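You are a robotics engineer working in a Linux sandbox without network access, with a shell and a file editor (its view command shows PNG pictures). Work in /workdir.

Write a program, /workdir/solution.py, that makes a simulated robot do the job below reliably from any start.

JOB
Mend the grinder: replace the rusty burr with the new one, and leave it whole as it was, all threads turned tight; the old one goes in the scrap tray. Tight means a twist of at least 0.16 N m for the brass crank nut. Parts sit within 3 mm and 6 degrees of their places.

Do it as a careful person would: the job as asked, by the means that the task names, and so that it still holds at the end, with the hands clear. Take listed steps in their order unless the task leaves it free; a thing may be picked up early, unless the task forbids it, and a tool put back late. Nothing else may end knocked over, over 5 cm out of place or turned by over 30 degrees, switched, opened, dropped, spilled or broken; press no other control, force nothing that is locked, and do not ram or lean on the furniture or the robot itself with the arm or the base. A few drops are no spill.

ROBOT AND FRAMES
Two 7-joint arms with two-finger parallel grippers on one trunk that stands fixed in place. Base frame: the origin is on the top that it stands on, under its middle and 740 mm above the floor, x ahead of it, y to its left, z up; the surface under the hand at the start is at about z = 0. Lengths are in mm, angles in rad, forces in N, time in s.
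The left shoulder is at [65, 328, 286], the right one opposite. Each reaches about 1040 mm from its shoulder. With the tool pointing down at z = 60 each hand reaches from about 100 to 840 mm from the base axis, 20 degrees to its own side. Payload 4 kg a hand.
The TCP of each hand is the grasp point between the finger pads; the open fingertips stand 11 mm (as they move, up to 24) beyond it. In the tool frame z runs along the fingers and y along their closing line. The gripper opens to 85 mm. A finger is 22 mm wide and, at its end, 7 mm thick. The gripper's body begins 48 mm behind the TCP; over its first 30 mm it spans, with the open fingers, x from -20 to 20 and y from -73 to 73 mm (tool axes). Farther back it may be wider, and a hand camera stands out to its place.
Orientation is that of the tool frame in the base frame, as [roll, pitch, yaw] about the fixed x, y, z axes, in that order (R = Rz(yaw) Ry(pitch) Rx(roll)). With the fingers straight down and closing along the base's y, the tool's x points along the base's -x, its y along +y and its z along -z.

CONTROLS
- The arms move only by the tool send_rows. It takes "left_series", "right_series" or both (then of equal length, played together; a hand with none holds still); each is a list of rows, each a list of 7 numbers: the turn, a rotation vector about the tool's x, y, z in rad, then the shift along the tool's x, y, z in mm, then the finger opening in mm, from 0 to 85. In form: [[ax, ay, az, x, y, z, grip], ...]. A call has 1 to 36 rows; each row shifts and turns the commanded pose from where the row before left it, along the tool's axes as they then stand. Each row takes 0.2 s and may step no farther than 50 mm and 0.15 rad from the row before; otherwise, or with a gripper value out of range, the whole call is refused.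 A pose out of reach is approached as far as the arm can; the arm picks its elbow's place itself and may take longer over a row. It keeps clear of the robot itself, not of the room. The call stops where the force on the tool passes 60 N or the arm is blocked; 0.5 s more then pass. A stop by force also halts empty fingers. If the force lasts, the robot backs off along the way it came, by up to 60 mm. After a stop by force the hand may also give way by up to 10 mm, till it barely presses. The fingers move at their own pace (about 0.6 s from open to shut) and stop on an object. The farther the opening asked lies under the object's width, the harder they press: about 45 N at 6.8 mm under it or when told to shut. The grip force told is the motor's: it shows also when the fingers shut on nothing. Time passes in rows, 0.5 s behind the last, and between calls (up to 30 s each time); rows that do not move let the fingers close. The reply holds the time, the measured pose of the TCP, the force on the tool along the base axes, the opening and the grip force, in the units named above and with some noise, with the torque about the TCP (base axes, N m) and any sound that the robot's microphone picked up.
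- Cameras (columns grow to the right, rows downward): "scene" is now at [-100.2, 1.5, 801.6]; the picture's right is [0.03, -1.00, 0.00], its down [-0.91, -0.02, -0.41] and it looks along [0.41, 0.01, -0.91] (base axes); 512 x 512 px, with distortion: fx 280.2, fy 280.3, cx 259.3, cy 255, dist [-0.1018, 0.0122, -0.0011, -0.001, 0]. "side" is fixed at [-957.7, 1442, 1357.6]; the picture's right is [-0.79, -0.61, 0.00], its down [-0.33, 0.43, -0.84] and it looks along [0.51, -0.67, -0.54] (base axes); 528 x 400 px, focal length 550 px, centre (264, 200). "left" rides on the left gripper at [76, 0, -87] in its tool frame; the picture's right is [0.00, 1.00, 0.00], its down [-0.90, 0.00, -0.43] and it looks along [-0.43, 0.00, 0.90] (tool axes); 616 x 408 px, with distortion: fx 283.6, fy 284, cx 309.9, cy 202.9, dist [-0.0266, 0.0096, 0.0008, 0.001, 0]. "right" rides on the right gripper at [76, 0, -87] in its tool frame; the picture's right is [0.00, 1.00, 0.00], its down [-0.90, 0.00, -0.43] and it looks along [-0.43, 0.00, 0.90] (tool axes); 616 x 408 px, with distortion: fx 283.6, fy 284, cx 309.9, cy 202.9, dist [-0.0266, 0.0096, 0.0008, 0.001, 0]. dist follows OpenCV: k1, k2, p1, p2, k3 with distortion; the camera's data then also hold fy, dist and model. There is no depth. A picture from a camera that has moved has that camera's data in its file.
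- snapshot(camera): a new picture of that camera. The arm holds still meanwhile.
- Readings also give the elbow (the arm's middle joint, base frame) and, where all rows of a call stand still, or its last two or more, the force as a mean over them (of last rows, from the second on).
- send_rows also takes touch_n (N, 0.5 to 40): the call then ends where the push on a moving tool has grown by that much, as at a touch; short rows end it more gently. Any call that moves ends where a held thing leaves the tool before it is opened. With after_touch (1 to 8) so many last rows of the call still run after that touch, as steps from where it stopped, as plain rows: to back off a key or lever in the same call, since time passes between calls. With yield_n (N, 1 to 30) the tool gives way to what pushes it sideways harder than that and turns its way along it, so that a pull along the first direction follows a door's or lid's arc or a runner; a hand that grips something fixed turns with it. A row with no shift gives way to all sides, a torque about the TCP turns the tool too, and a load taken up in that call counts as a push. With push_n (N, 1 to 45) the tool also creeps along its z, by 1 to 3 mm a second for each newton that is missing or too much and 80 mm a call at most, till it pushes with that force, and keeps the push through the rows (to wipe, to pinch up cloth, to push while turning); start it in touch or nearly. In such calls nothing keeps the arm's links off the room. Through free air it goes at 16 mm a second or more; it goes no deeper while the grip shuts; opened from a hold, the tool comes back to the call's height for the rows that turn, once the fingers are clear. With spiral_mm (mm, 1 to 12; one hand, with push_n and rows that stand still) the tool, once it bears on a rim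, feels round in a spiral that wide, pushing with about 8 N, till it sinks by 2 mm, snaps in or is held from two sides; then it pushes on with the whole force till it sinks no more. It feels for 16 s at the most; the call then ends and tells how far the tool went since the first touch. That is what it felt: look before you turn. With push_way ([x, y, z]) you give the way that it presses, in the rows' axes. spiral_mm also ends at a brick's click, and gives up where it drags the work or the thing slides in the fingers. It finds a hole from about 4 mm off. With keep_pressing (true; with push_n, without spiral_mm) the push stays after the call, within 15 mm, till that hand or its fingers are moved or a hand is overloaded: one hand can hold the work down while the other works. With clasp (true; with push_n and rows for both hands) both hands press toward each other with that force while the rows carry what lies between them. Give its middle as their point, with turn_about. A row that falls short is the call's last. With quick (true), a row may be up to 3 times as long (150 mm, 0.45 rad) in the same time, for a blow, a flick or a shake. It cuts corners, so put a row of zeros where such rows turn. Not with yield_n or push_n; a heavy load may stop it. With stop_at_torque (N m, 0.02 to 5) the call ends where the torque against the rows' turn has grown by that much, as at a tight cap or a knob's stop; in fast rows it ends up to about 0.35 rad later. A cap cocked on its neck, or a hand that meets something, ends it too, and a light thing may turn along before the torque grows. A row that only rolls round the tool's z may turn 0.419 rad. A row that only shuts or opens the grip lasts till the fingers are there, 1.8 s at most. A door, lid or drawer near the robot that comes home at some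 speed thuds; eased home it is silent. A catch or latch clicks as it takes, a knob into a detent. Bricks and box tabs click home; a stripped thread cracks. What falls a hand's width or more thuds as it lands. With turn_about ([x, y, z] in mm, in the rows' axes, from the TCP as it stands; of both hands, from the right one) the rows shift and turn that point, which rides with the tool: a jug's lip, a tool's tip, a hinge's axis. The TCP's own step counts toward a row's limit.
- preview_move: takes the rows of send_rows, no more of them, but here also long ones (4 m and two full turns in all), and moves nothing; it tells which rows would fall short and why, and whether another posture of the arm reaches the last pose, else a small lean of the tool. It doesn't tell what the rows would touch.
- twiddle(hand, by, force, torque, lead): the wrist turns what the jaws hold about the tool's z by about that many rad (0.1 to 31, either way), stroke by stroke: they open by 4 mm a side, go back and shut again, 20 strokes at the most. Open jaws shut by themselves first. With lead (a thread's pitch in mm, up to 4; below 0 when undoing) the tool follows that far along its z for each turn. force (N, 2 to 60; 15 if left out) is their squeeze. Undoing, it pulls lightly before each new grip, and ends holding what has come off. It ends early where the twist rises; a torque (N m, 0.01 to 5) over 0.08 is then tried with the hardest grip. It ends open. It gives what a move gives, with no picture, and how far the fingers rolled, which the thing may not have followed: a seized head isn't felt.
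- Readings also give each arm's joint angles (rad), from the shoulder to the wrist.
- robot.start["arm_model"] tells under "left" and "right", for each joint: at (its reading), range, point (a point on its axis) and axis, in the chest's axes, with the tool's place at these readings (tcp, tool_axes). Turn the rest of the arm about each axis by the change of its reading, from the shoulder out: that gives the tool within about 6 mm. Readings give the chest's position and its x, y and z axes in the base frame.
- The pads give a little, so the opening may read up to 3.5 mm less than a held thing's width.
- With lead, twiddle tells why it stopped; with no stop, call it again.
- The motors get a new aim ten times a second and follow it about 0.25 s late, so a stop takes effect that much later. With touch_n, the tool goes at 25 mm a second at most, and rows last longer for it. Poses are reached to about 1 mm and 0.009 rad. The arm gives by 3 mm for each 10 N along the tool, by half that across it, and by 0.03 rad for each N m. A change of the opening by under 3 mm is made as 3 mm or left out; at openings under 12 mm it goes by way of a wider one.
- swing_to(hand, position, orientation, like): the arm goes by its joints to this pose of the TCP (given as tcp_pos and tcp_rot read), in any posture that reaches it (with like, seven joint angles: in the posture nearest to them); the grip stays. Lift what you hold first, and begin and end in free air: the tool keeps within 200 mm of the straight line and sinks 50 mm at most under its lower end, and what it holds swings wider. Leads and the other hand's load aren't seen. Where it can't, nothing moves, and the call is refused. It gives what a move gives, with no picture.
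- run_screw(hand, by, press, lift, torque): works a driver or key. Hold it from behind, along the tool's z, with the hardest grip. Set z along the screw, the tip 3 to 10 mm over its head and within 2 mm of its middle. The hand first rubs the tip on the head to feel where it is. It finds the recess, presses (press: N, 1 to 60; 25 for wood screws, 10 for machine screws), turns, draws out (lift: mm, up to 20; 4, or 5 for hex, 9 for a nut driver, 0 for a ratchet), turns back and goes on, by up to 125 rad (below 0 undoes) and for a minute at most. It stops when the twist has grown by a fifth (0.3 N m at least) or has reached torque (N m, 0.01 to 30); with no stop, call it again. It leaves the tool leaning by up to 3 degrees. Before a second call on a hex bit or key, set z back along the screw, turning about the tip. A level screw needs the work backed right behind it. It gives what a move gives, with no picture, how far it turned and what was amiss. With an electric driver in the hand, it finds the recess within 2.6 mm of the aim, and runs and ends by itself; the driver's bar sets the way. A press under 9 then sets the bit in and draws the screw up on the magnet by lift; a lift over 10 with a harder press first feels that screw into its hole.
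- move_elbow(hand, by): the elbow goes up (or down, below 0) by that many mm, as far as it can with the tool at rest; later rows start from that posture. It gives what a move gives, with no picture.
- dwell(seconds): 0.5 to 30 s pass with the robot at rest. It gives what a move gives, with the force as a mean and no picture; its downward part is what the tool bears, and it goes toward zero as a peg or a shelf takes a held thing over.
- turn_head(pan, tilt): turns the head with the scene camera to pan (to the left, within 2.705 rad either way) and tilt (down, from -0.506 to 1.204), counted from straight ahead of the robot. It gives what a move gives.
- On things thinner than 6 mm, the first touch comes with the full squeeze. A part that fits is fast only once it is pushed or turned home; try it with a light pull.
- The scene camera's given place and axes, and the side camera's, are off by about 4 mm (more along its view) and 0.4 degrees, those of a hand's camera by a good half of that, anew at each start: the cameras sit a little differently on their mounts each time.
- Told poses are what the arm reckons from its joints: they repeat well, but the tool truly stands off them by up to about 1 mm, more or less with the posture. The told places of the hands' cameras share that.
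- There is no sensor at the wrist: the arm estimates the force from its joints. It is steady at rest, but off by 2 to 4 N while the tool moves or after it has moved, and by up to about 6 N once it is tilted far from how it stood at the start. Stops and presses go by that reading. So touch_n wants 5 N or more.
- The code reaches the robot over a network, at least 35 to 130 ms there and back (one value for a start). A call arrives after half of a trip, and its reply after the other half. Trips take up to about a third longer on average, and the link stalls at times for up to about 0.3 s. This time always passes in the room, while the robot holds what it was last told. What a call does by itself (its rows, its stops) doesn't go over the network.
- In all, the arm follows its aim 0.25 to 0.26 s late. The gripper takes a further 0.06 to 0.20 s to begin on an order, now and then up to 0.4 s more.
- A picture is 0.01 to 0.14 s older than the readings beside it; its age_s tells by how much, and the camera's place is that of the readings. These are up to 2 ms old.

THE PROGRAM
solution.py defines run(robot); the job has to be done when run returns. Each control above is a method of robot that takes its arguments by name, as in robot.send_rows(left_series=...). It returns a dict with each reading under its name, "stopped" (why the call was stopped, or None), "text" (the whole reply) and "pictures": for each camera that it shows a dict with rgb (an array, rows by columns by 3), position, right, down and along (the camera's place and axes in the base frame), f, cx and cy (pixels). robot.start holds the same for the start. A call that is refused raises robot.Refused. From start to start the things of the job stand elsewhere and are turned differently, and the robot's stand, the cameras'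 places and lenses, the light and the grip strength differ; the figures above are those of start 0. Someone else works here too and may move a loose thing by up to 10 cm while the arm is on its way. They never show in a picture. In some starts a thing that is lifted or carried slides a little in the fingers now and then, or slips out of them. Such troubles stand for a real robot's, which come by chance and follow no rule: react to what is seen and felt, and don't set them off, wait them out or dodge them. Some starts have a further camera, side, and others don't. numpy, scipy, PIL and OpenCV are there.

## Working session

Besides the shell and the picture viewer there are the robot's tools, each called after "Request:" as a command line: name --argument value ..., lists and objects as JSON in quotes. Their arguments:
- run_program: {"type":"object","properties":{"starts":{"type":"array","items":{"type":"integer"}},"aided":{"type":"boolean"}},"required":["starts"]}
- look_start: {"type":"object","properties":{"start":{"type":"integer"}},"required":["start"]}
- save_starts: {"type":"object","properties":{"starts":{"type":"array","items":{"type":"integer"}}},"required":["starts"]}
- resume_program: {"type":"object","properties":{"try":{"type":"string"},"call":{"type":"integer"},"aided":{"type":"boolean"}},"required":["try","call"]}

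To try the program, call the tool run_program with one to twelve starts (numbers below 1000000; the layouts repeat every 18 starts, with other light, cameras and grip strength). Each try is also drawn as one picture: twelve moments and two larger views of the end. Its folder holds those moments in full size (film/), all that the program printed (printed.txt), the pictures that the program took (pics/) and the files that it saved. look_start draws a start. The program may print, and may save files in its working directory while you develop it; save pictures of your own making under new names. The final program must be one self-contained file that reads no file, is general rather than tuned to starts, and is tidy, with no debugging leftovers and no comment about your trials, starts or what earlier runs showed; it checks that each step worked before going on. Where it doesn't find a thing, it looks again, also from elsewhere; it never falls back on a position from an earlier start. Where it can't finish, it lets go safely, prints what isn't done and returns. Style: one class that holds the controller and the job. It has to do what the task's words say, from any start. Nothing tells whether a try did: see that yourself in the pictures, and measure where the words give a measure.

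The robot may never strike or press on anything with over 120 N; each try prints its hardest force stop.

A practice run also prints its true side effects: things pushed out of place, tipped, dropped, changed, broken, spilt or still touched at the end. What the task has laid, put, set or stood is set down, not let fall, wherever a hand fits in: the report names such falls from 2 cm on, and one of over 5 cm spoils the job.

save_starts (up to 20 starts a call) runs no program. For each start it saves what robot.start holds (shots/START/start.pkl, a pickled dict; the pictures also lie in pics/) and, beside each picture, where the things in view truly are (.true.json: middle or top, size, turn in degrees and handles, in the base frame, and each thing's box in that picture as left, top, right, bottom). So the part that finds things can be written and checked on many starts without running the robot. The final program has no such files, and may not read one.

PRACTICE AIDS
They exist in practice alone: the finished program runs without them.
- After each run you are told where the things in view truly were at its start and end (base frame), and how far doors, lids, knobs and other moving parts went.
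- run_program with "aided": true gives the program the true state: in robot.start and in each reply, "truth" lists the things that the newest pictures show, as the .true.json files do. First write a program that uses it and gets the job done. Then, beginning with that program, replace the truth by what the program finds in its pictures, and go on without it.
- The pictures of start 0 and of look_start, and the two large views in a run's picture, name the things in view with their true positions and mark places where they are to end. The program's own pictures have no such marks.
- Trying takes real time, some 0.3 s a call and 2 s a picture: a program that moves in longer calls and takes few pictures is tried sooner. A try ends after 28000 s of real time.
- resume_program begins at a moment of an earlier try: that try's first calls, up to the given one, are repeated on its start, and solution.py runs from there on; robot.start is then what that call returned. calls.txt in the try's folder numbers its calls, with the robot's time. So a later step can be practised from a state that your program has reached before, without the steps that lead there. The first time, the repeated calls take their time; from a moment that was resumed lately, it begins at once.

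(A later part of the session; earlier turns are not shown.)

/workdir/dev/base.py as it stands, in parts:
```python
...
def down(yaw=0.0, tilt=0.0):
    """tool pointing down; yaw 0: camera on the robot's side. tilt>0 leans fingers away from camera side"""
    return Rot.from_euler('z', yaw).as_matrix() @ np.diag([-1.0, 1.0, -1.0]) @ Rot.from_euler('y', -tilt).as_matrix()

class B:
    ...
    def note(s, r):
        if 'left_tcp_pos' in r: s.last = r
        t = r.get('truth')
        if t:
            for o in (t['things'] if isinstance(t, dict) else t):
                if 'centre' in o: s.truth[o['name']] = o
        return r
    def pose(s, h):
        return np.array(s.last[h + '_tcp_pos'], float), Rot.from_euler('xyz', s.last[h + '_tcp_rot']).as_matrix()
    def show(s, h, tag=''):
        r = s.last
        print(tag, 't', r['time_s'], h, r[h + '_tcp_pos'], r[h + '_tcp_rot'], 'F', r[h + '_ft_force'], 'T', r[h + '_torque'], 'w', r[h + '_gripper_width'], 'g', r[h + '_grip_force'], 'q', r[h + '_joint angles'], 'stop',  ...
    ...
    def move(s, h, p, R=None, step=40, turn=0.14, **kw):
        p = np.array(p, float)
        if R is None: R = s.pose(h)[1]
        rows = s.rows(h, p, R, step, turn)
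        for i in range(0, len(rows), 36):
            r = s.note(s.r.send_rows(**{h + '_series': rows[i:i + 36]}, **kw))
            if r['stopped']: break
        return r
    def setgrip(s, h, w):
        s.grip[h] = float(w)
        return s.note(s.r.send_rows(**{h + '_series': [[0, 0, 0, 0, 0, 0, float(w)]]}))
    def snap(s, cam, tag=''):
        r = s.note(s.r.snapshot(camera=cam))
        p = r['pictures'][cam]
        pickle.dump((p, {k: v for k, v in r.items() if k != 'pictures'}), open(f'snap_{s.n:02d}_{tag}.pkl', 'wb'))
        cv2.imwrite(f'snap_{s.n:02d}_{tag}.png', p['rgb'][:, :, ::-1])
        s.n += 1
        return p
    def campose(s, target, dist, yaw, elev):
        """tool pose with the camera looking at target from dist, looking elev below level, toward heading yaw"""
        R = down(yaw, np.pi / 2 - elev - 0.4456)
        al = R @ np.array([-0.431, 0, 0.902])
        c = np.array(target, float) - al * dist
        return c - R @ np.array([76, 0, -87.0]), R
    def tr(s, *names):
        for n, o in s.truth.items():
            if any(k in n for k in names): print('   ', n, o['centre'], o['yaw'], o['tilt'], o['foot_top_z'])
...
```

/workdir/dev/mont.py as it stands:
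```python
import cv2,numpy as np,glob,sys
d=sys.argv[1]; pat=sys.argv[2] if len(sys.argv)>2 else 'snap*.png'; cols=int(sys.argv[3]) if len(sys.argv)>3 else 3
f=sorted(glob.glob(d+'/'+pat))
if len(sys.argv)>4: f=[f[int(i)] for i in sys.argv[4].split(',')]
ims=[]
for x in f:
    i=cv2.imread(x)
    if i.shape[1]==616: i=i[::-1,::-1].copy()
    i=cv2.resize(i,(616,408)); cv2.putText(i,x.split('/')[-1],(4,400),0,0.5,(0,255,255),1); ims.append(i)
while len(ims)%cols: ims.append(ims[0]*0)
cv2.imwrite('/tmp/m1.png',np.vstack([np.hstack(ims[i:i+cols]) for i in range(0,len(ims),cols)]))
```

View /tmp/m1.png

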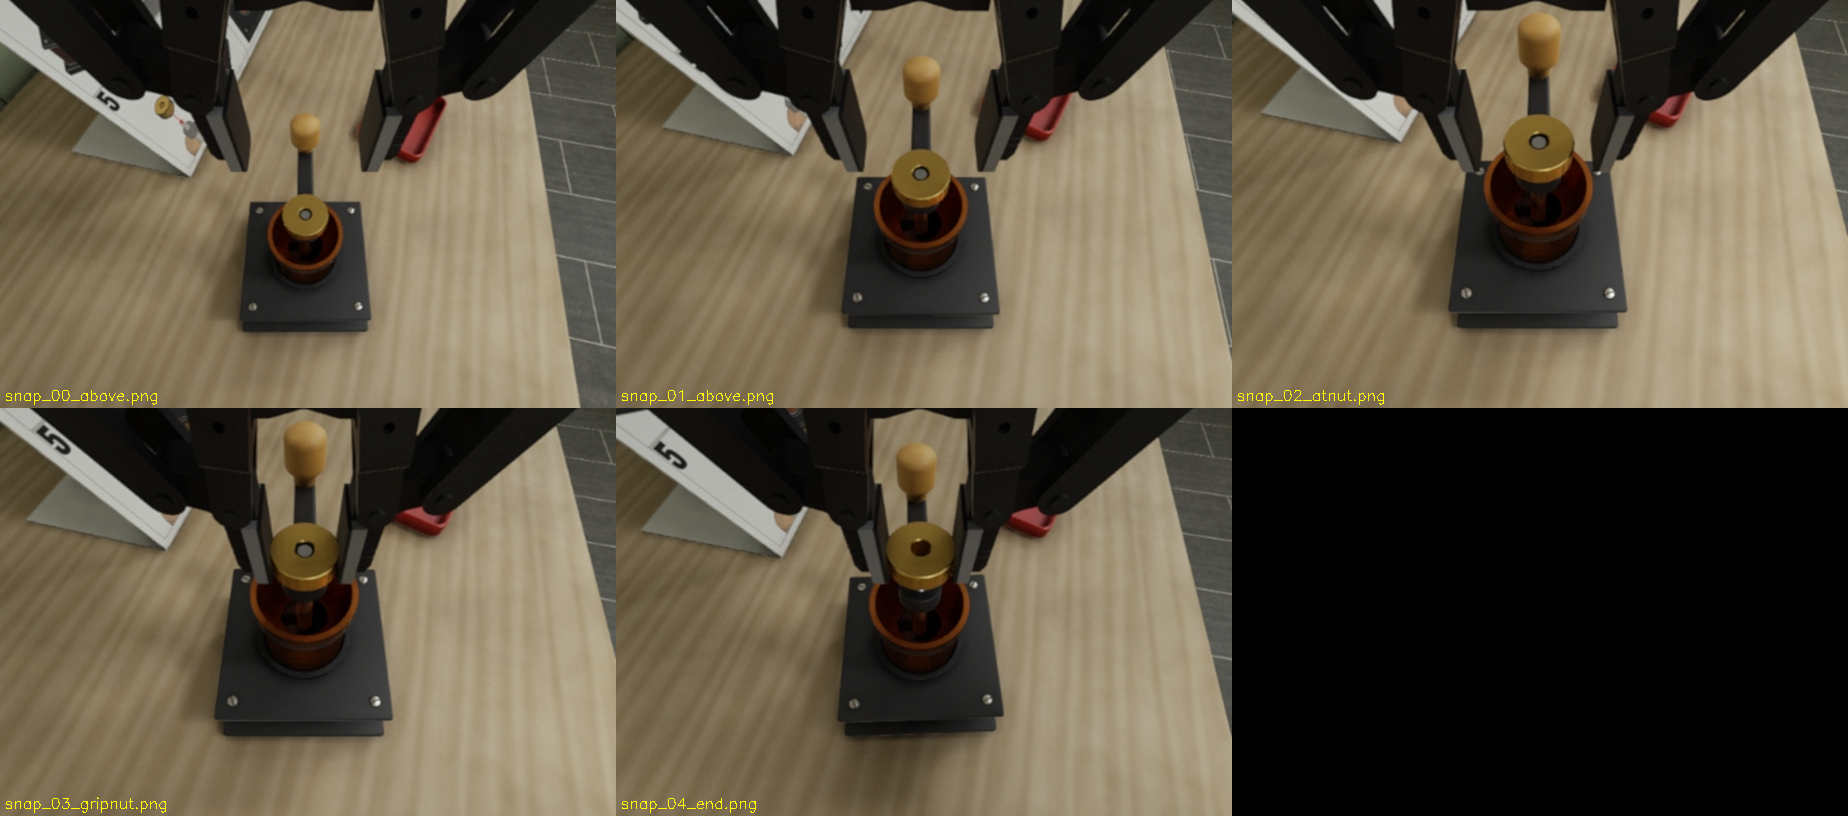

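View /workdir/runs/003_start1/film.png

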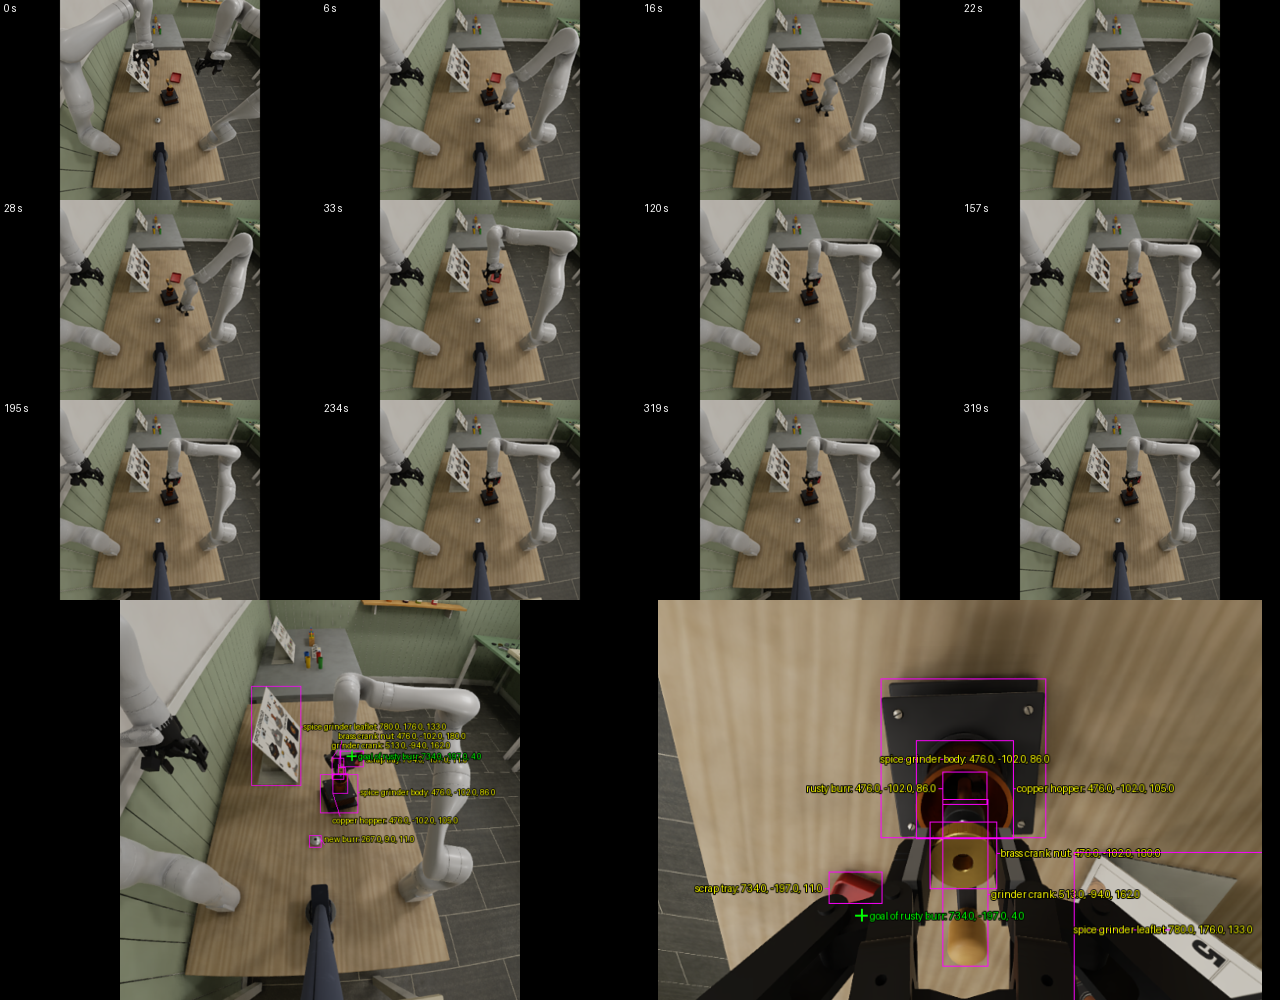

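```bash
cd /workdir; cat > dev/e3.py <<'EOF'
def run(robot):
    b = B(robot)
    G = np.array([476., -102, 0]); yaw = np.radians(13); h = 'right'
    b.grip[h] = 22
    ALL = ('nut', 'crank', 'body', 'hopper', 'burr')
    def put(xy, z, yw, w, tag):
        p, R = b.pose(h)
        b.move(h, [p[0], p[1], 290]); b.move(h, [*xy, 290], down(yw)); b.move(h, [*xy, z + 8], down(yw))
        b.move(h, [*xy, z - 4], down(yw), step=2, touch_n=5); b.show(h, 'put ' + tag); b.tr(tag)
        b.setgrip(h, w); b.snap(h, 'put' + tag)
        b.move(h, [*xy, 100], down(yw)); b.snap(h, 'over' + tag); b.tr(tag)
        b.move(h, [*xy, 260], down(yw))
    b.move(h, G + [0, 0, 215], down(yaw)); b.snap(h, 'nutup')
    put([330, -230], 25, 0, 50, 'nut')
    b.move(h, G + [0, 0, 260], down(yaw)); b.snap(h, 'abovecrank')
    b.move(h, G + [0, 0, 172], down(yaw), step=20); b.snap(h, 'atcrank')
    b.setgrip(h, 10); b.show(h, 'crank gripped'); b.tr('crank'); b.snap(h, 'gripcrank')
    b.move(h, G + [0, 0, 180], down(yaw), step=2); b.show(h, 'crank lift'); b.tr('crank')
    b.move(h, G + [0, 0, 210], down(yaw), step=4); b.show(h, 'crank lift'); b.tr('crank'); b.snap(h, 'crankup')
    put([330, -120], 25, 0, 70, 'crank')
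    b.setgrip(h, 85)
    b.move(h, G + [0, 0, 220], down(yaw)); b.snap(h, 'abovehopper')
    b.move(h, G + [0, 0, 139], down(yaw), step=15); b.show(h)
    b.setgrip(h, 52); b.show(h, 'hopper gripped'); b.tr('hopper'); b.snap(h, 'griphopper')
    b.move(h, G + [0, 0, 150], down(yaw), step=2); b.show(h, 'hopper lift'); b.tr('hopper', 'burr')
    b.move(h, G + [0, 0, 250], down(yaw), step=10); b.show(h, 'hopper lift'); b.tr('hopper', 'burr'); b.snap(h, 'hopperup')
    put([480, -270], 67, 0, 85, 'hopper')
    b.move(h, G + [0, 0, 220], down(yaw)); b.snap(h, 'aboveburr')
    p, R = b.campose(G + [0, 0, 120], 200, yaw, 0.5)
    b.move(h, [p[0], p[1], 260], R); b.move(h, p, R); b.snap(h, 'sideburr'); b.show(h)
    b.move(h, [p[0], p[1], 300], R)
    b.move(h, [350, -150, 330], down(0))
    p, R = b.campose([330, -150, 400], 350, -1.57, 0.3)
    b.move('left', p, R); b.snap('left', 'otherhand'); b.show('left')
    b.tr(*ALL)
EOF
cat dev/base.py dev/e3.py > solution.py
```

```text
(no output)
```

Request:
resume_program --try "003_start1" --call 35 --aided true

```text
start 1: the program ran to its end; ended at 380 s after 56 calls; force stops 0; side effects: none; picture: runs/004_start1/film.png
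truly, at the start (base frame, mm): spice grinder body middle [476.0, -102.0, 86.0], turned 13.0 degrees; new burr middle [267.0, 9.0, 11.0], turned -152.0 degrees; copper hopper middle [476.0, -102.0, 105.0], turned 13.0 degrees; grinder crank middle [513.0, -94.0, 162.0], turned 13.0 degrees; brass crank nut middle [476.0, -102.0, 166.0], turned 13.0 degrees; rusty burr middle [476.0, -102.0, 86.0], turned 13.0 degrees; scrap tray top [734.0, -197.0, 4.0], turned -17.0 degrees
truly, at the end (base frame, mm): spice grinder body middle [476.0, -102.0, 86.0], turned 13.0 degrees; new burr middle [267.0, 9.0, 11.0], turned -152.0 degrees; copper hopper middle [482.0, -270.0, 33.0], turned 6.0 degrees; grinder crank middle [364.0, -120.0, 28.0], turned -1.0 degrees; brass crank nut middle [330.0, -230.0, 8.0], turned -64.0 degrees; rusty burr middle [476.0, -102.0, 86.0], turned 13.0 degrees; scrap tray top [734.0, -197.0, 4.0], turned -17.0 degrees
]
    brass crank nut [330.0, -230.0, 8.0] -64.0 0 [0.0, 15.0]
 t 354.8 right [475.6, -101.6, 139.7] [3.14, 0.004, -2.92] F [1.0, 0.3, -1.0] T [-0.02, 0.11, 0.06] w 85.2 g 0.0 q [2.89, -1.117, 1.627, 1.695, 1.126, 1.464, 1.958] stop None
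hopper gripped t 355.9 right [475.5, -101.9, 139.8] [3.14, 0.002, -2.918] F [1.1, 0.7, -1.4] T [-0.11, 0.2, -0.11] w 58.0 g 39.0 q [2.889, -1.117, 1.625, 1.695, 1.126, 1.464, 1.958] stop None
    copper hopper [476.0, -101.0, 105.0] 13.0 0 [72.0, 138.0]
hopper lift t 357.8 right [476.5, -101.3, 149.2] [3.14, 0.002, -2.918] F [-0.2, 0.1, -1.3] T [0.17, -0.01, -0.1] w 58.0 g 38.7 q [2.889, -1.105, 1.614, 1.677, 1.112, 1.482, 1.97] stop None
    new burr [267.0, 9.0, 11.0] -152.0 0 [0.0, 22.0]
    copper hopper [477.0, -101.0, 115.0] 13.0 0 [82.0, 148.0]
    rusty burr [476.0, -102.0, 86.0] 13.0 0 [75.0, 97.0]
hopper lift t 360.5 right [476.1, -101.2, 251.7] [-3.141, -0.005, -2.913] F [-0.1, 0.8, -1.4] T [0.12, -0.1, -0.15] w 58.0 g 38.9 q [2.896, -0.974, 1.511, 1.497, 0.974, 1.663, 2.073] stop None
    new burr [267.0, 9.0, 11.0] -152.0 0 [0.0, 22.0]
    copper hopper [476.0, -101.0, 217.0] 13.0 0 [184.0, 250.0]
    rusty burr [476.0, -102.0, 86.0] 13.0 0 [75.0, 97.0]
put hopper t 366.6 right [480.8, -270.0, 68.2] [3.14, 0.0, 3.138] F [1.1, 0.9, -0.9] T [0.17, 0.12, 0.07] w 57.6 g 38.7 q [2.48, -1.225, 1.66, 1.932, 1.274, 1.37, 1.913] stop stopped in row 7 (right hand): the force on the tool changed by as much as was asked; the commanded pose now lies on the row's line, as far along as the tool got
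    copper hopper [482.0, -270.0, 33.0] 6.0 0 [0.0, 66.0]
    copper hopper [482.0, -270.0, 33.0] 6.0 0 [0.0, 66.0]
 t 375.8 right [413.7, -115.7, 189.4] [-3.14, 0.628, -2.918] F [2.5, 1.5, 0.5] T [-0.04, 0.37, 0.19] w 84.8 g 0.0 q [2.81, -0.728, 1.534, 2.403, 1.593, 1.175, 1.148] stop None
 t 379.6 left [303.4, 310.1, 424.8] [-3.101, 0.05, 3.037] F [-2.3, -1.2, -1.6] T [0.07, -0.27, 0.04] w 85.2 g 0.0 q [0.62, -0.239, 0.424, 1.669, 0.063, 1.637, 3.049] stop stopped in row 3 (left hand): the arm was blocked (upper arm on something outside); the commanded pose is now the measured one
    spice grinder body [476.0, -102.0, 86.0] 13.0 0 [0.0, 172.0]
    new burr [267.0, 9.0, 11.0] -152.0 0 [0.0, 22.0]
    copper hopper [482.0, -270.0, 33.0] 6.0 0 [0.0, 66.0]
    grinder crank [364.0, -120.0, 28.0] -1.0 10 [0.0, 57.0]
    brass crank nut [330.0, -230.0, 8.0] -64.0 0 [0.0, 15.0]
    rusty burr [476.0, -102.0, 86.0] 13.0 0 [75.0, 97.0]
```

```bash
cd /workdir; python3 dev/mont.py $(ls -d runs/* | tail -1) 'snap*.png' 4;  cat $(ls -d runs/* | tail -1)/printed.txt | cut -c1-250
```

```text
put nut t 327.2 right [329.8, -230.2, 25.0] [3.14, -0.002, 3.134] F [0.6, 1.1, -0.2] T [0.07, 0.05, 0.06] w 29.6 g 44.7 q [2.611, -1.201, 1.73, 2.403, 1.426, 1.194, 1.319] stop stopped in row 6 (right hand): the force on the tool changed by as much a
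    brass crank nut [330.0, -230.0, 8.0] -64.0 1 [0.0, 15.0]
    brass crank nut [330.0, -230.0, 8.0] -64.0 0 [0.0, 15.0]
crank gripped t 336.0 right [476.4, -102.5, 172.6] [3.14, 0.005, -2.91] F [0.6, -0.7, -0.8] T [-0.33, -0.04, -0.08] w 22.8 g 45.2 q [2.883, -1.084, 1.571, 1.651, 1.091, 1.531, 1.99] stop None
    grinder crank [513.0, -94.0, 162.0] 13.0 4 [139.0, 185.0]
    brass crank nut [330.0, -230.0, 8.0] -64.0 0 [0.0, 15.0]
crank lift t 337.4 right [475.9, -101.9, 179.5] [-3.14, 0.0, -2.918] F [1.2, -2.6, -2.9] T [-0.04, 0.16, -0.11] w 22.8 g 45.2 q [2.889, -1.075, 1.566, 1.635, 1.075, 1.545, 1.99] stop None
    grinder crank [513.0, -93.0, 169.0] 13.0 4 [145.0, 192.0]
    brass crank nut [330.0, -230.0, 8.0] -64.0 0 [0.0, 15.0]
crank lift t 339.5 right [475.2, -101.1, 210.8] [3.14, 0.001, -2.916] F [2.0, 0.7, -3.2] T [-0.21, 0.33, -0.26] w 22.8 g 45.2 q [2.887, -1.033, 1.532, 1.585, 1.033, 1.595, 2.016] stop None
    grinder crank [512.0, -92.0, 200.0] 13.0 4 [177.0, 224.0]
    brass crank nut [330.0, -230.0, 8.0] -64.0 0 [0.0, 15.0]
put crank t 346.2 right [329.9, -119.5, 29.9] [3.14, 0.002, -3.14] F [1.0, 0.2, 0.3] T [0.08, 0.22, 0.03] w 22.8 g 45.6 q [2.969, -1.091, 1.859, 2.231, 1.33, 1.068, 1.218] stop stopped in row 4 (right hand): the force on the tool changed by as much a
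    grinder crank [364.0, -119.0, 28.0] 0.0 10 [0.0, 57.0]
    brass crank nut [330.0, -230.0, 8.0] -64.0 0 [0.0, 15.0]
    grinder crank [364.0, -120.0, 28.0] -1.0 10 [0.0, 57.0]
    brass crank nut [330.0, -230.0, 8.0] -64.0 0 [0.0, 15.0]
 t 354.8 right [475.6, -101.6, 139.7] [3.14, 0.004, -2.92] F [1.0, 0.3, -1.0] T [-0.02, 0.11, 0.06] w 85.2 g 0.0 q [2.89, -1.117, 1.627, 1.695, 1.126, 1.464, 1.958] stop None
hopper gripped t 355.9 right [475.5, -101.9, 139.8] [3.14, 0.002, -2.918] F [1.1, 0.7, -1.4] T [-0.11, 0.2, -0.11] w 58.0 g 39.0 q [2.889, -1.117, 1.625, 1.695, 1.126, 1.464, 1.958] stop None
    copper hopper [476.0, -101.0, 105.0] 13.0 0 [72.0, 138.0]
hopper lift t 357.8 right [476.5, -101.3, 149.2] [3.14, 0.002, -2.918] F [-0.2, 0.1, -1.3] T [0.17, -0.01, -0.1] w 58.0 g 38.7 q [2.889, -1.105, 1.614, 1.677, 1.112, 1.482, 1.97] stop None
    new burr [267.0, 9.0, 11.0] -152.0 0 [0.0, 22.0]
    copper hopper [477.0, -101.0, 115.0] 13.0 0 [82.0, 148.0]
    rusty burr [476.0, -102.0, 86.0] 13.0 0 [75.0, 97.0]
hopper lift t 360.5 right [476.1, -101.2, 251.7] [-3.141, -0.005, -2.913] F [-0.1, 0.8, -1.4] T [0.12, -0.1, -0.15] w 58.0 g 38.9 q [2.896, -0.974, 1.511, 1.497, 0.974, 1.663, 2.073] stop None
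    new burr [267.0, 9.0, 11.0] -152.0 0 [0.0, 22.0]
    copper hopper [476.0, -101.0, 217.0] 13.0 0 [184.0, 250.0]
    rusty burr [476.0, -102.0, 86.0] 13.0 0 [75.0, 97.0]
put hopper t 366.6 right [480.8, -270.0, 68.2] [3.14, 0.0, 3.138] F [1.1, 0.9, -0.9] T [0.17, 0.12, 0.07] w 57.6 g 38.7 q [2.48, -1.225, 1.66, 1.932, 1.274, 1.37, 1.913] stop stopped in row 7 (right hand): the force on the tool changed by as much as 
    copper hopper [482.0, -270.0, 33.0] 6.0 0 [0.0, 66.0]
    copper hopper [482.0, -270.0, 33.0] 6.0 0 [0.0, 66.0]
 t 375.8 right [413.7, -115.7, 189.4] [-3.14, 0.628, -2.918] F [2.5, 1.5, 0.5] T [-0.04, 0.37, 0.19] w 84.8 g 0.0 q [2.81, -0.728, 1.534, 2.403, 1.593, 1.175, 1.148] stop None
 t 379.6 left [303.4, 310.1, 424.8] [-3.101, 0.05, 3.037] F [-2.3, -1.2, -1.6] T [0.07, -0.27, 0.04] w 85.2 g 0.0 q [0.62, -0.239, 0.424, 1.669, 0.063, 1.637, 3.049] stop stopped in row 3 (left hand): the arm was blocked (upper arm on something outsi
    spice grinder body [476.0, -102.0, 86.0] 13.0 0 [0.0, 172.0]
    new burr [267.0, 9.0, 11.0] -152.0 0 [0.0, 22.0]
    copper hopper [482.0, -270.0, 33.0] 6.0 0 [0.0, 66.0]
    grinder crank [364.0, -120.0, 28.0] -1.0 10 [0.0, 57.0]
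    brass crank nut [330.0, -230.0, 8.0] -64.0 0 [0.0, 15.0]
    rusty burr [476.0, -102.0, 86.0] 13.0 0 [75.0, 97.0]
```

View /tmp/m1.png

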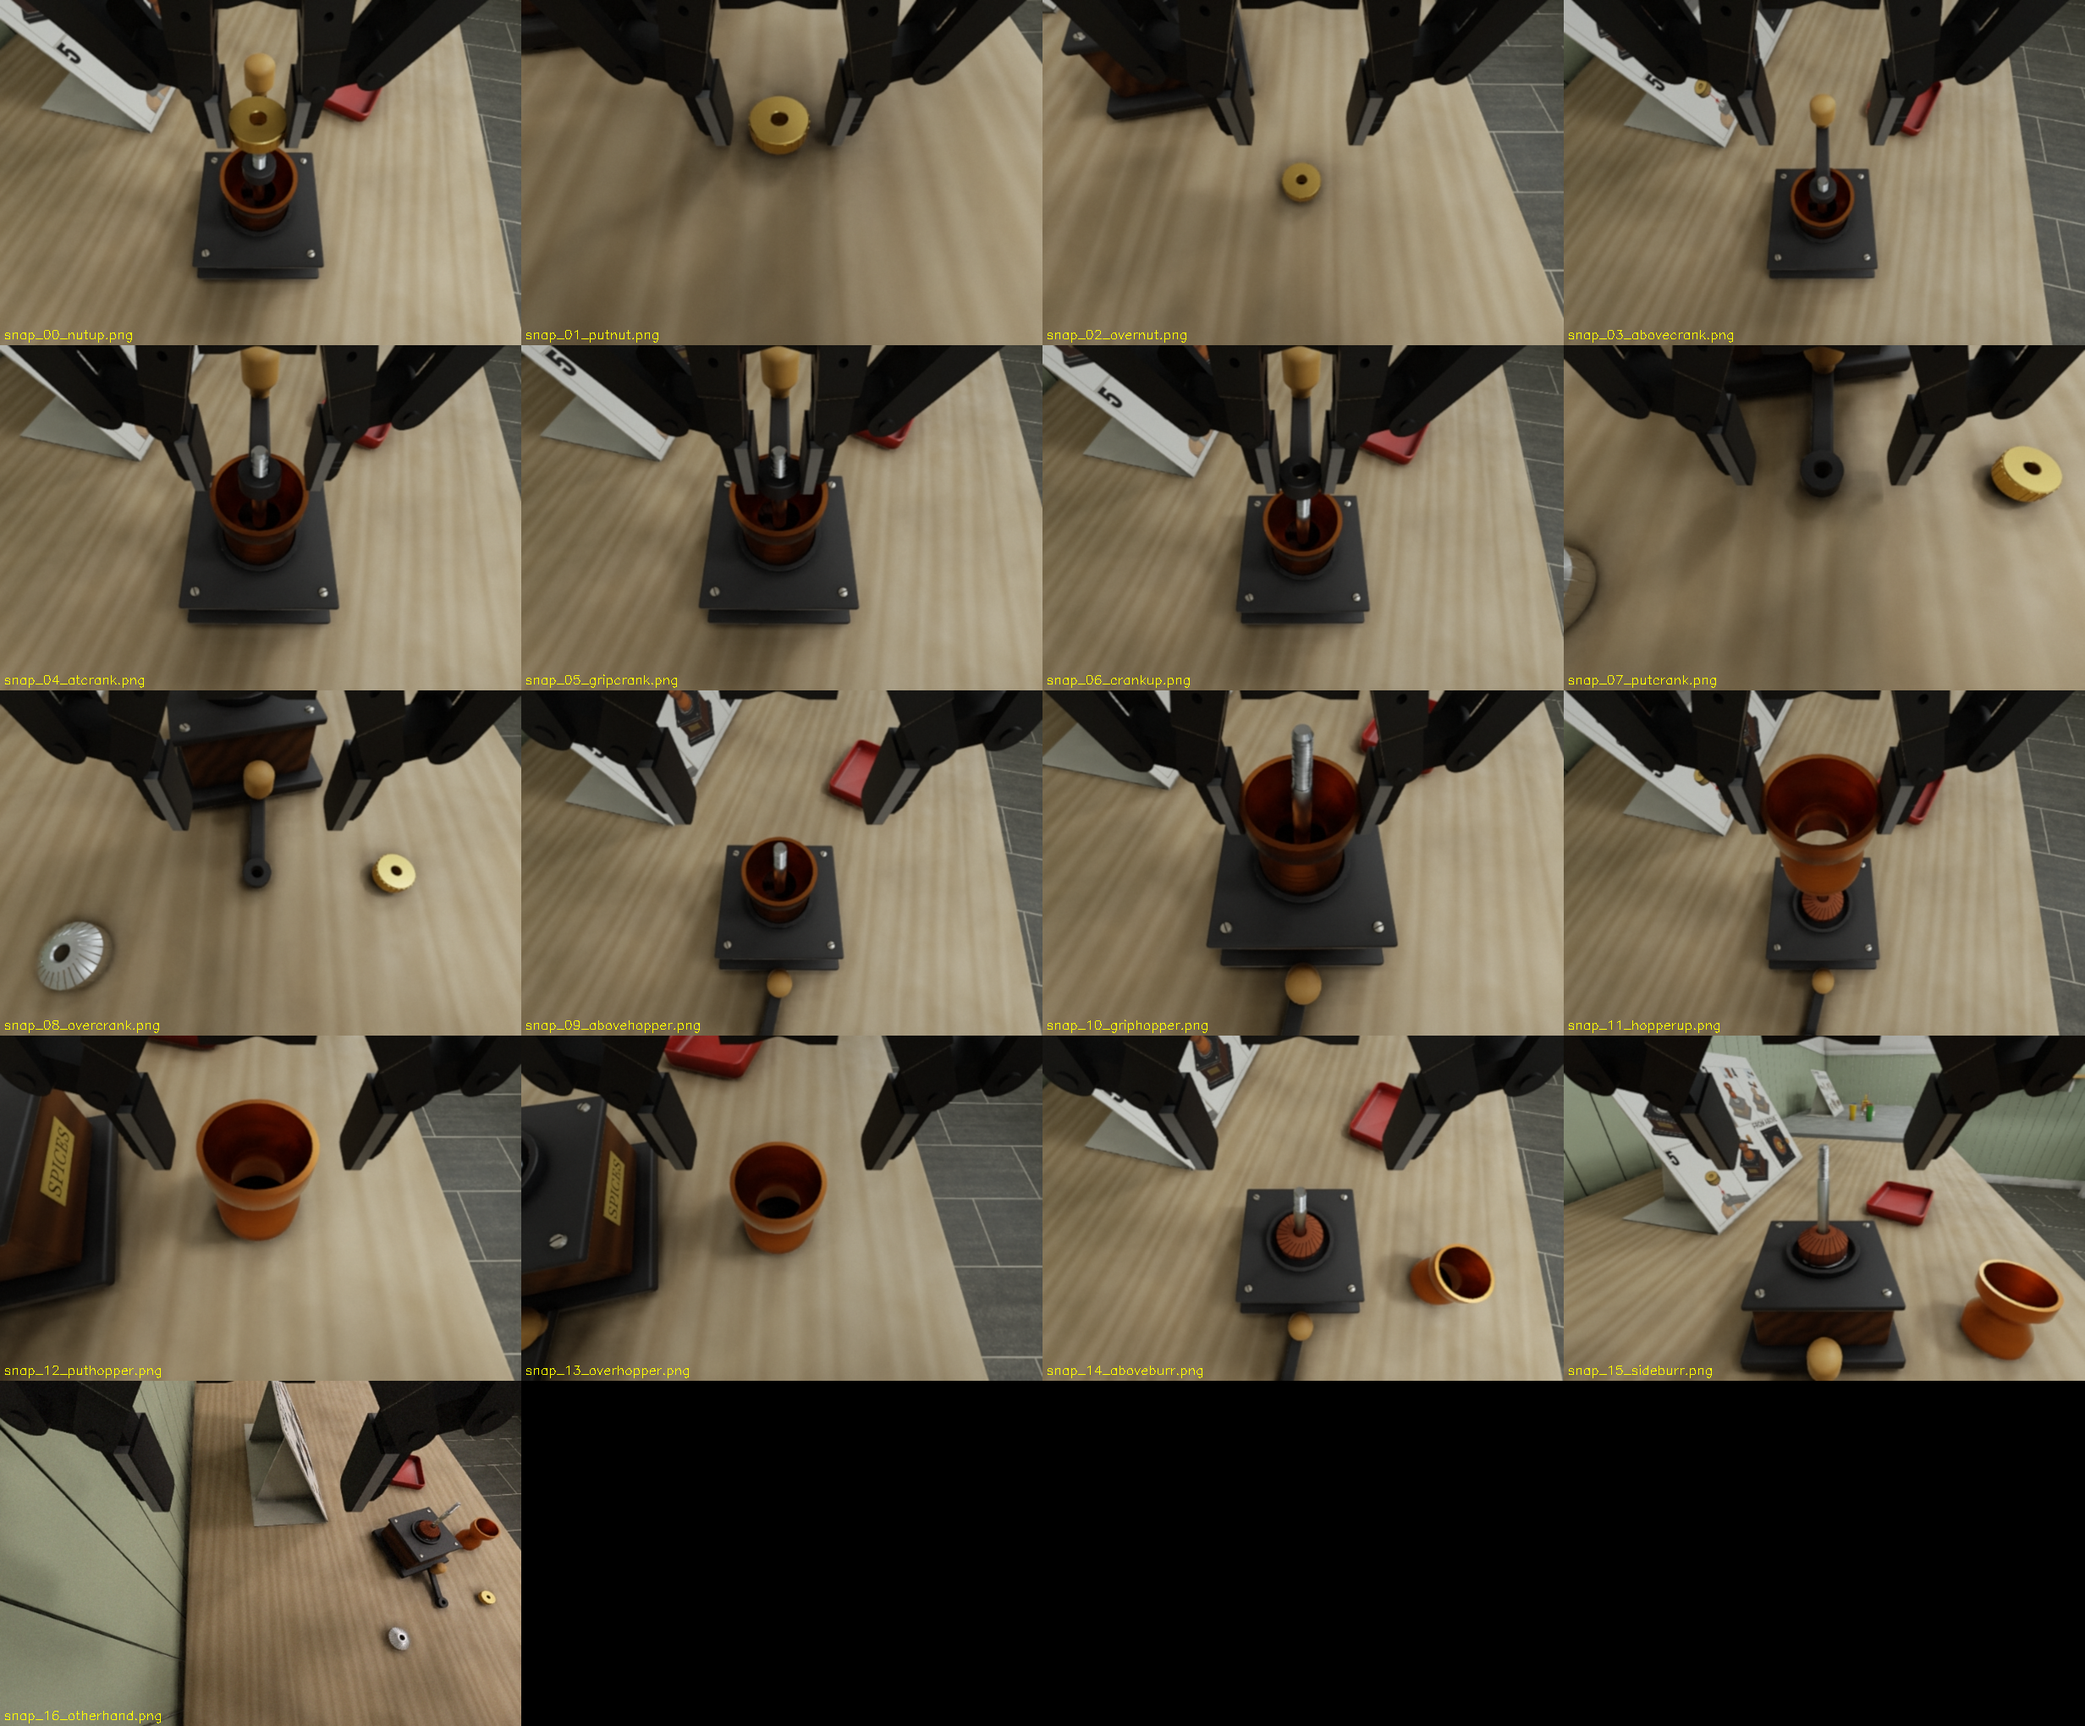

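```bash
cd /workdir; python3 -c "
import pickle,json,glob,cv2,numpy as np
for i in range(18):
    s=pickle.load(open(f'shots/{i}/start.pkl','rb'))
    print(i,'L',np.round(s['left_joint angles'],1),np.round(s['left_elbow']),'R',np.round(s['right_joint angles'],1),np.round(s['right_elbow']))
def c(f,x,y,w=130,s=5): return cv2.resize(cv2.imread(f)[y-w//2:y+w//2,x-w//2:x+w//2],None,fx=s,fy=s,interpolation=cv2.INTER_CUBIC)
im=np.hstack([c('shots/12/pics/000_scene.png',120,135),c('shots/15/pics/000_scene.png',190,180),c('shots/14/pics/000_scene.png',120,110)])
cv2.imwrite('/tmp/m1.png',(255*(im/255.)**0.5).astype(np.uint8))
"
```

```text
0 L [ 2.  -0.6  1.4  1.6  0.6  1.7  2.5] [164. 529. 642.] R [ 0.8  0.3  0.   1.4 -0.   1.4  2.4] [ 159. -237.  684.]
1 L [ 0.4  0.4 -0.3  1.   0.1  1.7  2.4] [224. 262. 667.] R [ 1.9 -0.4  1.2  1.6  0.4  1.7  2.4] [ 133. -489.  669.]
2 L [ 0.6  0.2 -0.2  1.2  0.   1.7  2.4] [135. 290. 698.] R [-0.8  0.5 -1.4  1.4  0.5  1.6  2.6] [ 198. -475.  656.]
3 L [ 0.4  0.2 -0.3  1.4  0.1  1.6  2.4] [133. 305. 700.] R [-0.8  0.6 -1.5  1.5  0.6  1.6  2.5] [ 208. -495.  644.]
4 L [ 0.4  0.7 -0.3  0.8  0.2  1.6  2.5] [298. 225. 617.] R [ 2.  -0.6  1.2  1.8  0.5  1.6  2.3] [ 152. -525.  648.]
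5 L [ 0.3  0.4 -0.4  1.2  0.1  1.5  2.4] [216. 281. 673.] R [-0.5  0.3 -1.1  1.5  0.3  1.5  2.5] [ 157. -393.  691.]
6 L [ 0.4  0.4 -0.2  1.1  0.1  1.6  2.5] [205. 269. 676.] R [ 2.2 -0.6  1.2  1.8  0.6  1.6  2.2] [ 204. -532.  626.]
7 L [ 0.5  0.2 -0.2  1.3  0.   1.6  2.4] [134. 292. 698.] R [-0.7  0.5 -1.3  1.5  0.5  1.5  2.6] [ 199. -467.  659.]
8 L [ 0.5  0.4 -0.1  1.   0.1  1.7  2.5] [206. 254. 673.] R [ 1.9 -0.6  1.1  1.7  0.5  1.7  2.3] [ 137. -533.  646.]
9 L [ 0.4  0.2 -0.3  1.4  0.1  1.5  2.4] [149. 296. 696.] R [ 1.4 -0.2  0.8  1.7  0.1  1.6  2.5] [  54. -395.  702.]
10 L [ 0.4  0.2 -0.4  1.5  0.1  1.4  2.4] [144. 303. 697.] R [-0.7  0.6 -1.4  1.4  0.6  1.6  2.4] [ 237. -483.  636.]
11 L [ 0.3  0.2 -0.5  1.4  0.1  1.5  2.4] [140. 312. 699.] R [ 1.4 -0.2  0.8  1.6  0.1  1.7  2.5] [  58. -394.  702.]
12 L [ 0.5  0.1 -0.1  1.4  0.   1.7  2.5] [ 97. 316. 705.] R [-0.5  0.3 -1.1  1.4  0.3  1.6  2.5] [ 151. -393.  692.]
13 L [ 0.4  0.1 -0.2  1.4  0.   1.7  2.6] [ 89. 324. 706.] R [-0.3  0.3 -1.   1.5  0.2  1.5  2.5] [ 171. -376.  689.]
14 L [-0.9  0.3 -1.5  1.5  0.3  1.6  2.5] [140. 439. 684.] R [ 0.4  0.4 -0.2  1.1  0.1  1.6  2.5] [ 211. -264.  673.]
15 L [ 0.5 -0.  -0.   1.5  0.   1.6  2.6] [ 62. 335. 707.] R [ 0.7  0.2 -0.   1.4  0.   1.5  2.5] [ 130. -280.  698.]
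16 L [ 0.4  0.2 -0.3  1.2  0.1  1.7  2.4] [152. 292. 695.] R [ 2.  -0.5  1.2  1.8  0.5  1.6  2.3] [ 157. -521.  648.]
17 L [ 0.1  0.3 -0.5  1.4  0.2  1.5  2.5] [187. 323. 687.] R [-0.5  0.5 -1.2  1.4  0.5  1.5  2.5] [ 234. -437.  654.]
```

View /tmp/m1.png

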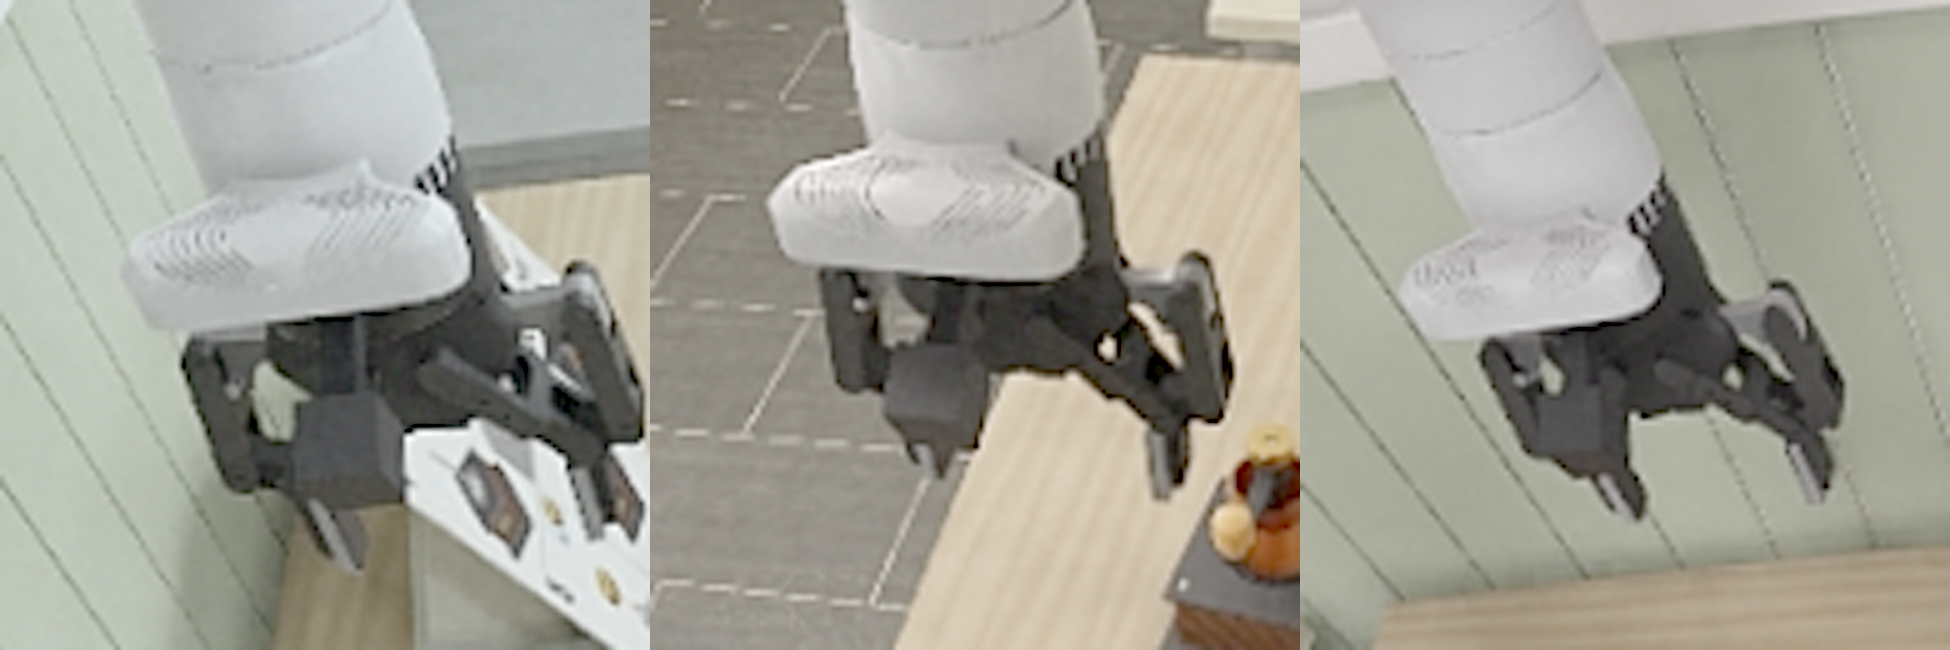

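```bash
cd /workdir; cat > dev/base2.py <<'EOF'
class M(B):
    """tracks the commanded pose as (p, yaw, tilt)"""
    def __init__(s, robot):
        super().__init__(robot); s.a = {}
        for h in ('left', 'right'): s.sync(h, 0.0)
    def sync(s, h, near=None):
        p, R = s.pose(h)
        if near is None: near = s.a[h][2]
        yaw = np.arctan2(-R[0, 1], R[1, 1]); yaw += 2 * np.pi * np.round((near - yaw) / 2 / np.pi)
        d = R[:, 2]; tilt = np.arctan2(d[0] * np.cos(yaw) + d[1] * np.sin(yaw), -d[2])
        s.a[h] = (p, R, yaw, tilt)
    def go(s, h, p, yaw=None, tilt=None, step=40, turn=0.14, still=0, **kw):
        p0, R0, y0, t0 = s.a[h]; p = np.array(p, float)
        yaw = y0 if yaw is None else yaw; tilt = t0 if tilt is None else tilt
        n = int(max(1, np.ceil(np.linalg.norm(p - p0) / step), np.ceil(np.hypot(yaw - y0, tilt - t0) / turn)))
        rows = []; Rp = R0
        for i in range(1, n + 1):
            R = down(y0 + (yaw - y0) * i / n, t0 + (tilt - t0) * i / n)
            rows.append([float(v) for v in (*Rot.from_matrix(Rp.T @ R).as_rotvec(), *(Rp.T @ (p - p0) / n), s.grip[h])]); Rp = R
        rows += [[0, 0, 0, 0, 0, 0, s.grip[h]]] * still
        for i in range(0, len(rows), 36):
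            r = s.note(s.r.send_rows(**{h + '_series': rows[i:i + 36]}, **kw))
            if r['stopped']:
                s.sync(h, yaw); return r
        s.a[h] = (p, Rp, yaw, tilt)
        return r
    def err(s, h, p, yaw, tilt):
        q, R = s.pose(h)
        return np.array(p) - q, Rot.from_matrix(down(yaw, tilt) @ R.T).as_rotvec()
    def settle(s, h, p, yaw, tilt, n=3, verbose=False):
        for i in range(n):
            e, w = s.err(h, p, yaw, tilt)
            if verbose: print('      settle', np.round(e, 2), np.round(w, 4))
            if np.linalg.norm(e) < 0.25 and np.linalg.norm(w) < 0.003: break
            R = s.a[h][1]
            s.note(s.r.send_rows(**{h + '_series': [[float(v) for v in (*(R.T @ w), *(R.T @ e), s.grip[h])]]}))
        else:
            if verbose: print('      settle end', *[np.round(v, 3) for v in s.err(h, p, yaw, tilt)])
    def brief(s, h, tag, *names):
        r = s.last
        print(tag, r['time_s'], r[h + '_tcp_pos'], 'F', r[h + '_ft_force'], 'w', r[h + '_gripper_width'], r[h + '_grip_force'], 'STOP' if r['stopped'] else '', [(o['centre'], o['yaw'], o['tilt']) for n, o in s.truth.items() if any(k in n for k in names)])
EOF
cat > dev/e4.py <<'EOF'
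def run(robot):
    b = M(robot)
    G = np.array([476., -102, 0]); yaw = np.radians(13); h = 'right'
    b.grip[h] = 22
    Z = np.array([0, 0, 1.0])
    def over(xy, z, yw, tl=0.0):
        p = b.a[h][0]
        b.go(h, [p[0], p[1], 280]); b.go(h, [xy[0], xy[1], 280], yw, tl); b.go(h, [xy[0], xy[1], z])
    def put(xy, z, yw, w, tag, tl=0.0):
        over(xy, z + 8, yw, tl)
        b.go(h, [xy[0], xy[1], z - 4], step=2, touch_n=5); b.brief(h, 'put', tag)
        b.setgrip(h, w); b.go(h, [xy[0], xy[1], 100]); b.brief(h, 'released', tag)
    put([330, -230], 25, yaw, 50, 'nut')
    over(G, 171, yaw); b.settle(h, G + 171 * Z, yaw, 0, verbose=True)
    b.setgrip(h, 10); b.go(h, G + 200 * Z, step=5); b.brief(h, 'crank up', 'crank')
    put([250, -140], 25, yaw, 50, 'grinder crank'); b.snap(h, 'overcrank')
    b.setgrip(h, 85); over(G, 139, yaw); b.setgrip(h, 52); b.go(h, G + 250 * Z, step=10)
    put([480, -270], 67, yaw, 85, 'hopper')
    T = -np.radians(38.7); ph = 0.5; yb = ph - np.pi
    off = -down(yb, T) @ np.array([-10, 0, 21.0])
    b.setgrip(h, 62)
    over(G + off, 230, yb, T); b.show(h); b.snap(h, 'overold')
    b.go(h, G + off + 130 * Z, step=20); b.snap(h, 'overold2'); b.brief(h, 'at')
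    b.go(h, G + off + 79 * Z, step=4, touch_n=6); b.brief(h, 'at old', 'rusty'); b.snap(h, 'atold')
    b.setgrip(h, 36); b.brief(h, 'gripped', 'rusty'); b.snap(h, 'gripold')
    b.go(h, G + off + 95 * Z, step=3); b.brief(h, 'lift', 'rusty')
    b.go(h, G + off + 185 * Z, step=8); b.brief(h, 'lift', 'rusty'); b.snap(h, 'oldup')
    Tr = np.array([734., -197, 0]) + off
    over(Tr, 150, yb, T); b.snap(h, 'overtray')
    b.go(h, Tr + 16 * Z); b.go(h, Tr, step=2, touch_n=5); b.brief(h, 'in tray', 'rusty'); b.setgrip(h, 56)
    b.go(h, Tr + 120 * Z); b.brief(h, 'left', 'rusty'); b.snap(h, 'oldintray')
    N = np.array([267., 9, 0]); yn = 1.2 - np.pi
    offn = -down(yn, T) @ np.array([-10, 0, 21.0])
    b.setgrip(h, 62)
    over(N + offn, 100, yn, T); b.snap(h, 'overnew'); b.show(h)
    b.go(h, N + offn + 3.5 * Z, step=10); b.snap(h, 'atnew'); b.setgrip(h, 36); b.brief(h, 'gripped', 'new')
    b.go(h, N + offn + 50 * Z, step=10); b.snap(h, 'newup')
    over(G + off, 182 + off[2], yb, T); b.settle(h, G + off + 182 * Z, yb, T, verbose=True); b.brief(h, 'over shaft', 'new'); b.snap(h, 'newovershaft')
    for dx in (4, 3, 2, 1, 0):
        P = G + off + [dx * 0.6, dx * 0.8, 0]
        b.go(h, P + 180 * Z); b.settle(h, P + 180 * Z, yb, T)
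        r = b.go(h, P + 160 * Z, step=2, touch_n=6); b.brief(h, f'burr off {dx}', 'new')
        if not r['stopped']: break
        b.go(h, P + 180 * Z)
    b.go(h, G + off + 155 * Z); r = b.go(h, G + off + 70 * Z, step=5, touch_n=8); b.brief(h, 'burr down', 'new'); b.snap(h, 'newseated')
    b.setgrip(h, 62); b.go(h, G + off + 200 * Z, step=15); b.brief(h, 'burr left', 'new')
    b.setgrip(h, 85)
    H = np.array(b.truth['copper hopper']['centre']) * [1, 1, 0]
    over(H, 67, yaw); b.setgrip(h, 52)
    over(G, 250, yaw); b.snap(h, 'hopperover'); b.go(h, G + 170 * Z, step=10)
    for dx in (5, 4, 3, 2, 1, 0):
        P = G + [dx * 0.6, dx * 0.8, 0]
        b.go(h, P + 166 * Z); b.settle(h, P + 166 * Z, yaw, 0)
        r = b.go(h, P + 134 * Z, step=3, touch_n=6); b.brief(h, f'hopper off {dx}', 'hopper')
        if b.pose(h)[0][2] < 140.5: break
        b.go(h, P + 166 * Z)
    b.setgrip(h, 85); b.go(h, G + 220 * Z); b.brief(h, 'hopper left', 'hopper'); b.setgrip(h, 50)
    C = np.array([250., -140, 0])
    over(C, 25.5, yaw); b.snap(h, 'atcrank'); b.setgrip(h, 10); b.brief(h, 'crank gripped', 'grinder crank'); b.snap(h, 'crankgripped')
    over(G, 205, yaw); b.snap(h, 'crankover'); b.brief(h, 'over', 'grinder crank')
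    for dx in (3, 2, 1.5, 1, 0.5, 0):
        P = G + [dx * 0.6, dx * 0.8, 0]
        b.go(h, P + 202 * Z); b.settle(h, P + 202 * Z, yaw, 0)
        r = b.go(h, P + 165 * Z, step=2, touch_n=6); b.brief(h, f'crank off {dx}', 'grinder crank')
        if b.pose(h)[0][2] < 180: break
        b.go(h, P + 202 * Z)
    b.snap(h, 'crankon'); b.setgrip(h, 50); b.go(h, G + 220 * Z); b.brief(h, 'crank left', 'grinder crank')
    C = np.array(b.truth['brass crank nut']['centre']) * [1, 1, 0]
    over(C, 25.5, yaw); b.setgrip(h, 22)
    over(G, 205, yaw); b.snap(h, 'nutover'); b.brief(h, 'over', 'nut')
    for dx in (3, 2, 1.5, 1, 0.5, 0):
        P = G + [dx * 0.6, dx * 0.8, 0]
        b.go(h, P + 202 * Z); b.settle(h, P + 202 * Z, yaw, 0)
        r = b.go(h, P + 185 * Z, step=1, touch_n=6); b.brief(h, f'nut off {dx}', 'nut')
        b.go(h, P + 202 * Z)
EOF
cat dev/base.py dev/base2.py dev/e4.py > solution.py
```

```text
(no output)
```

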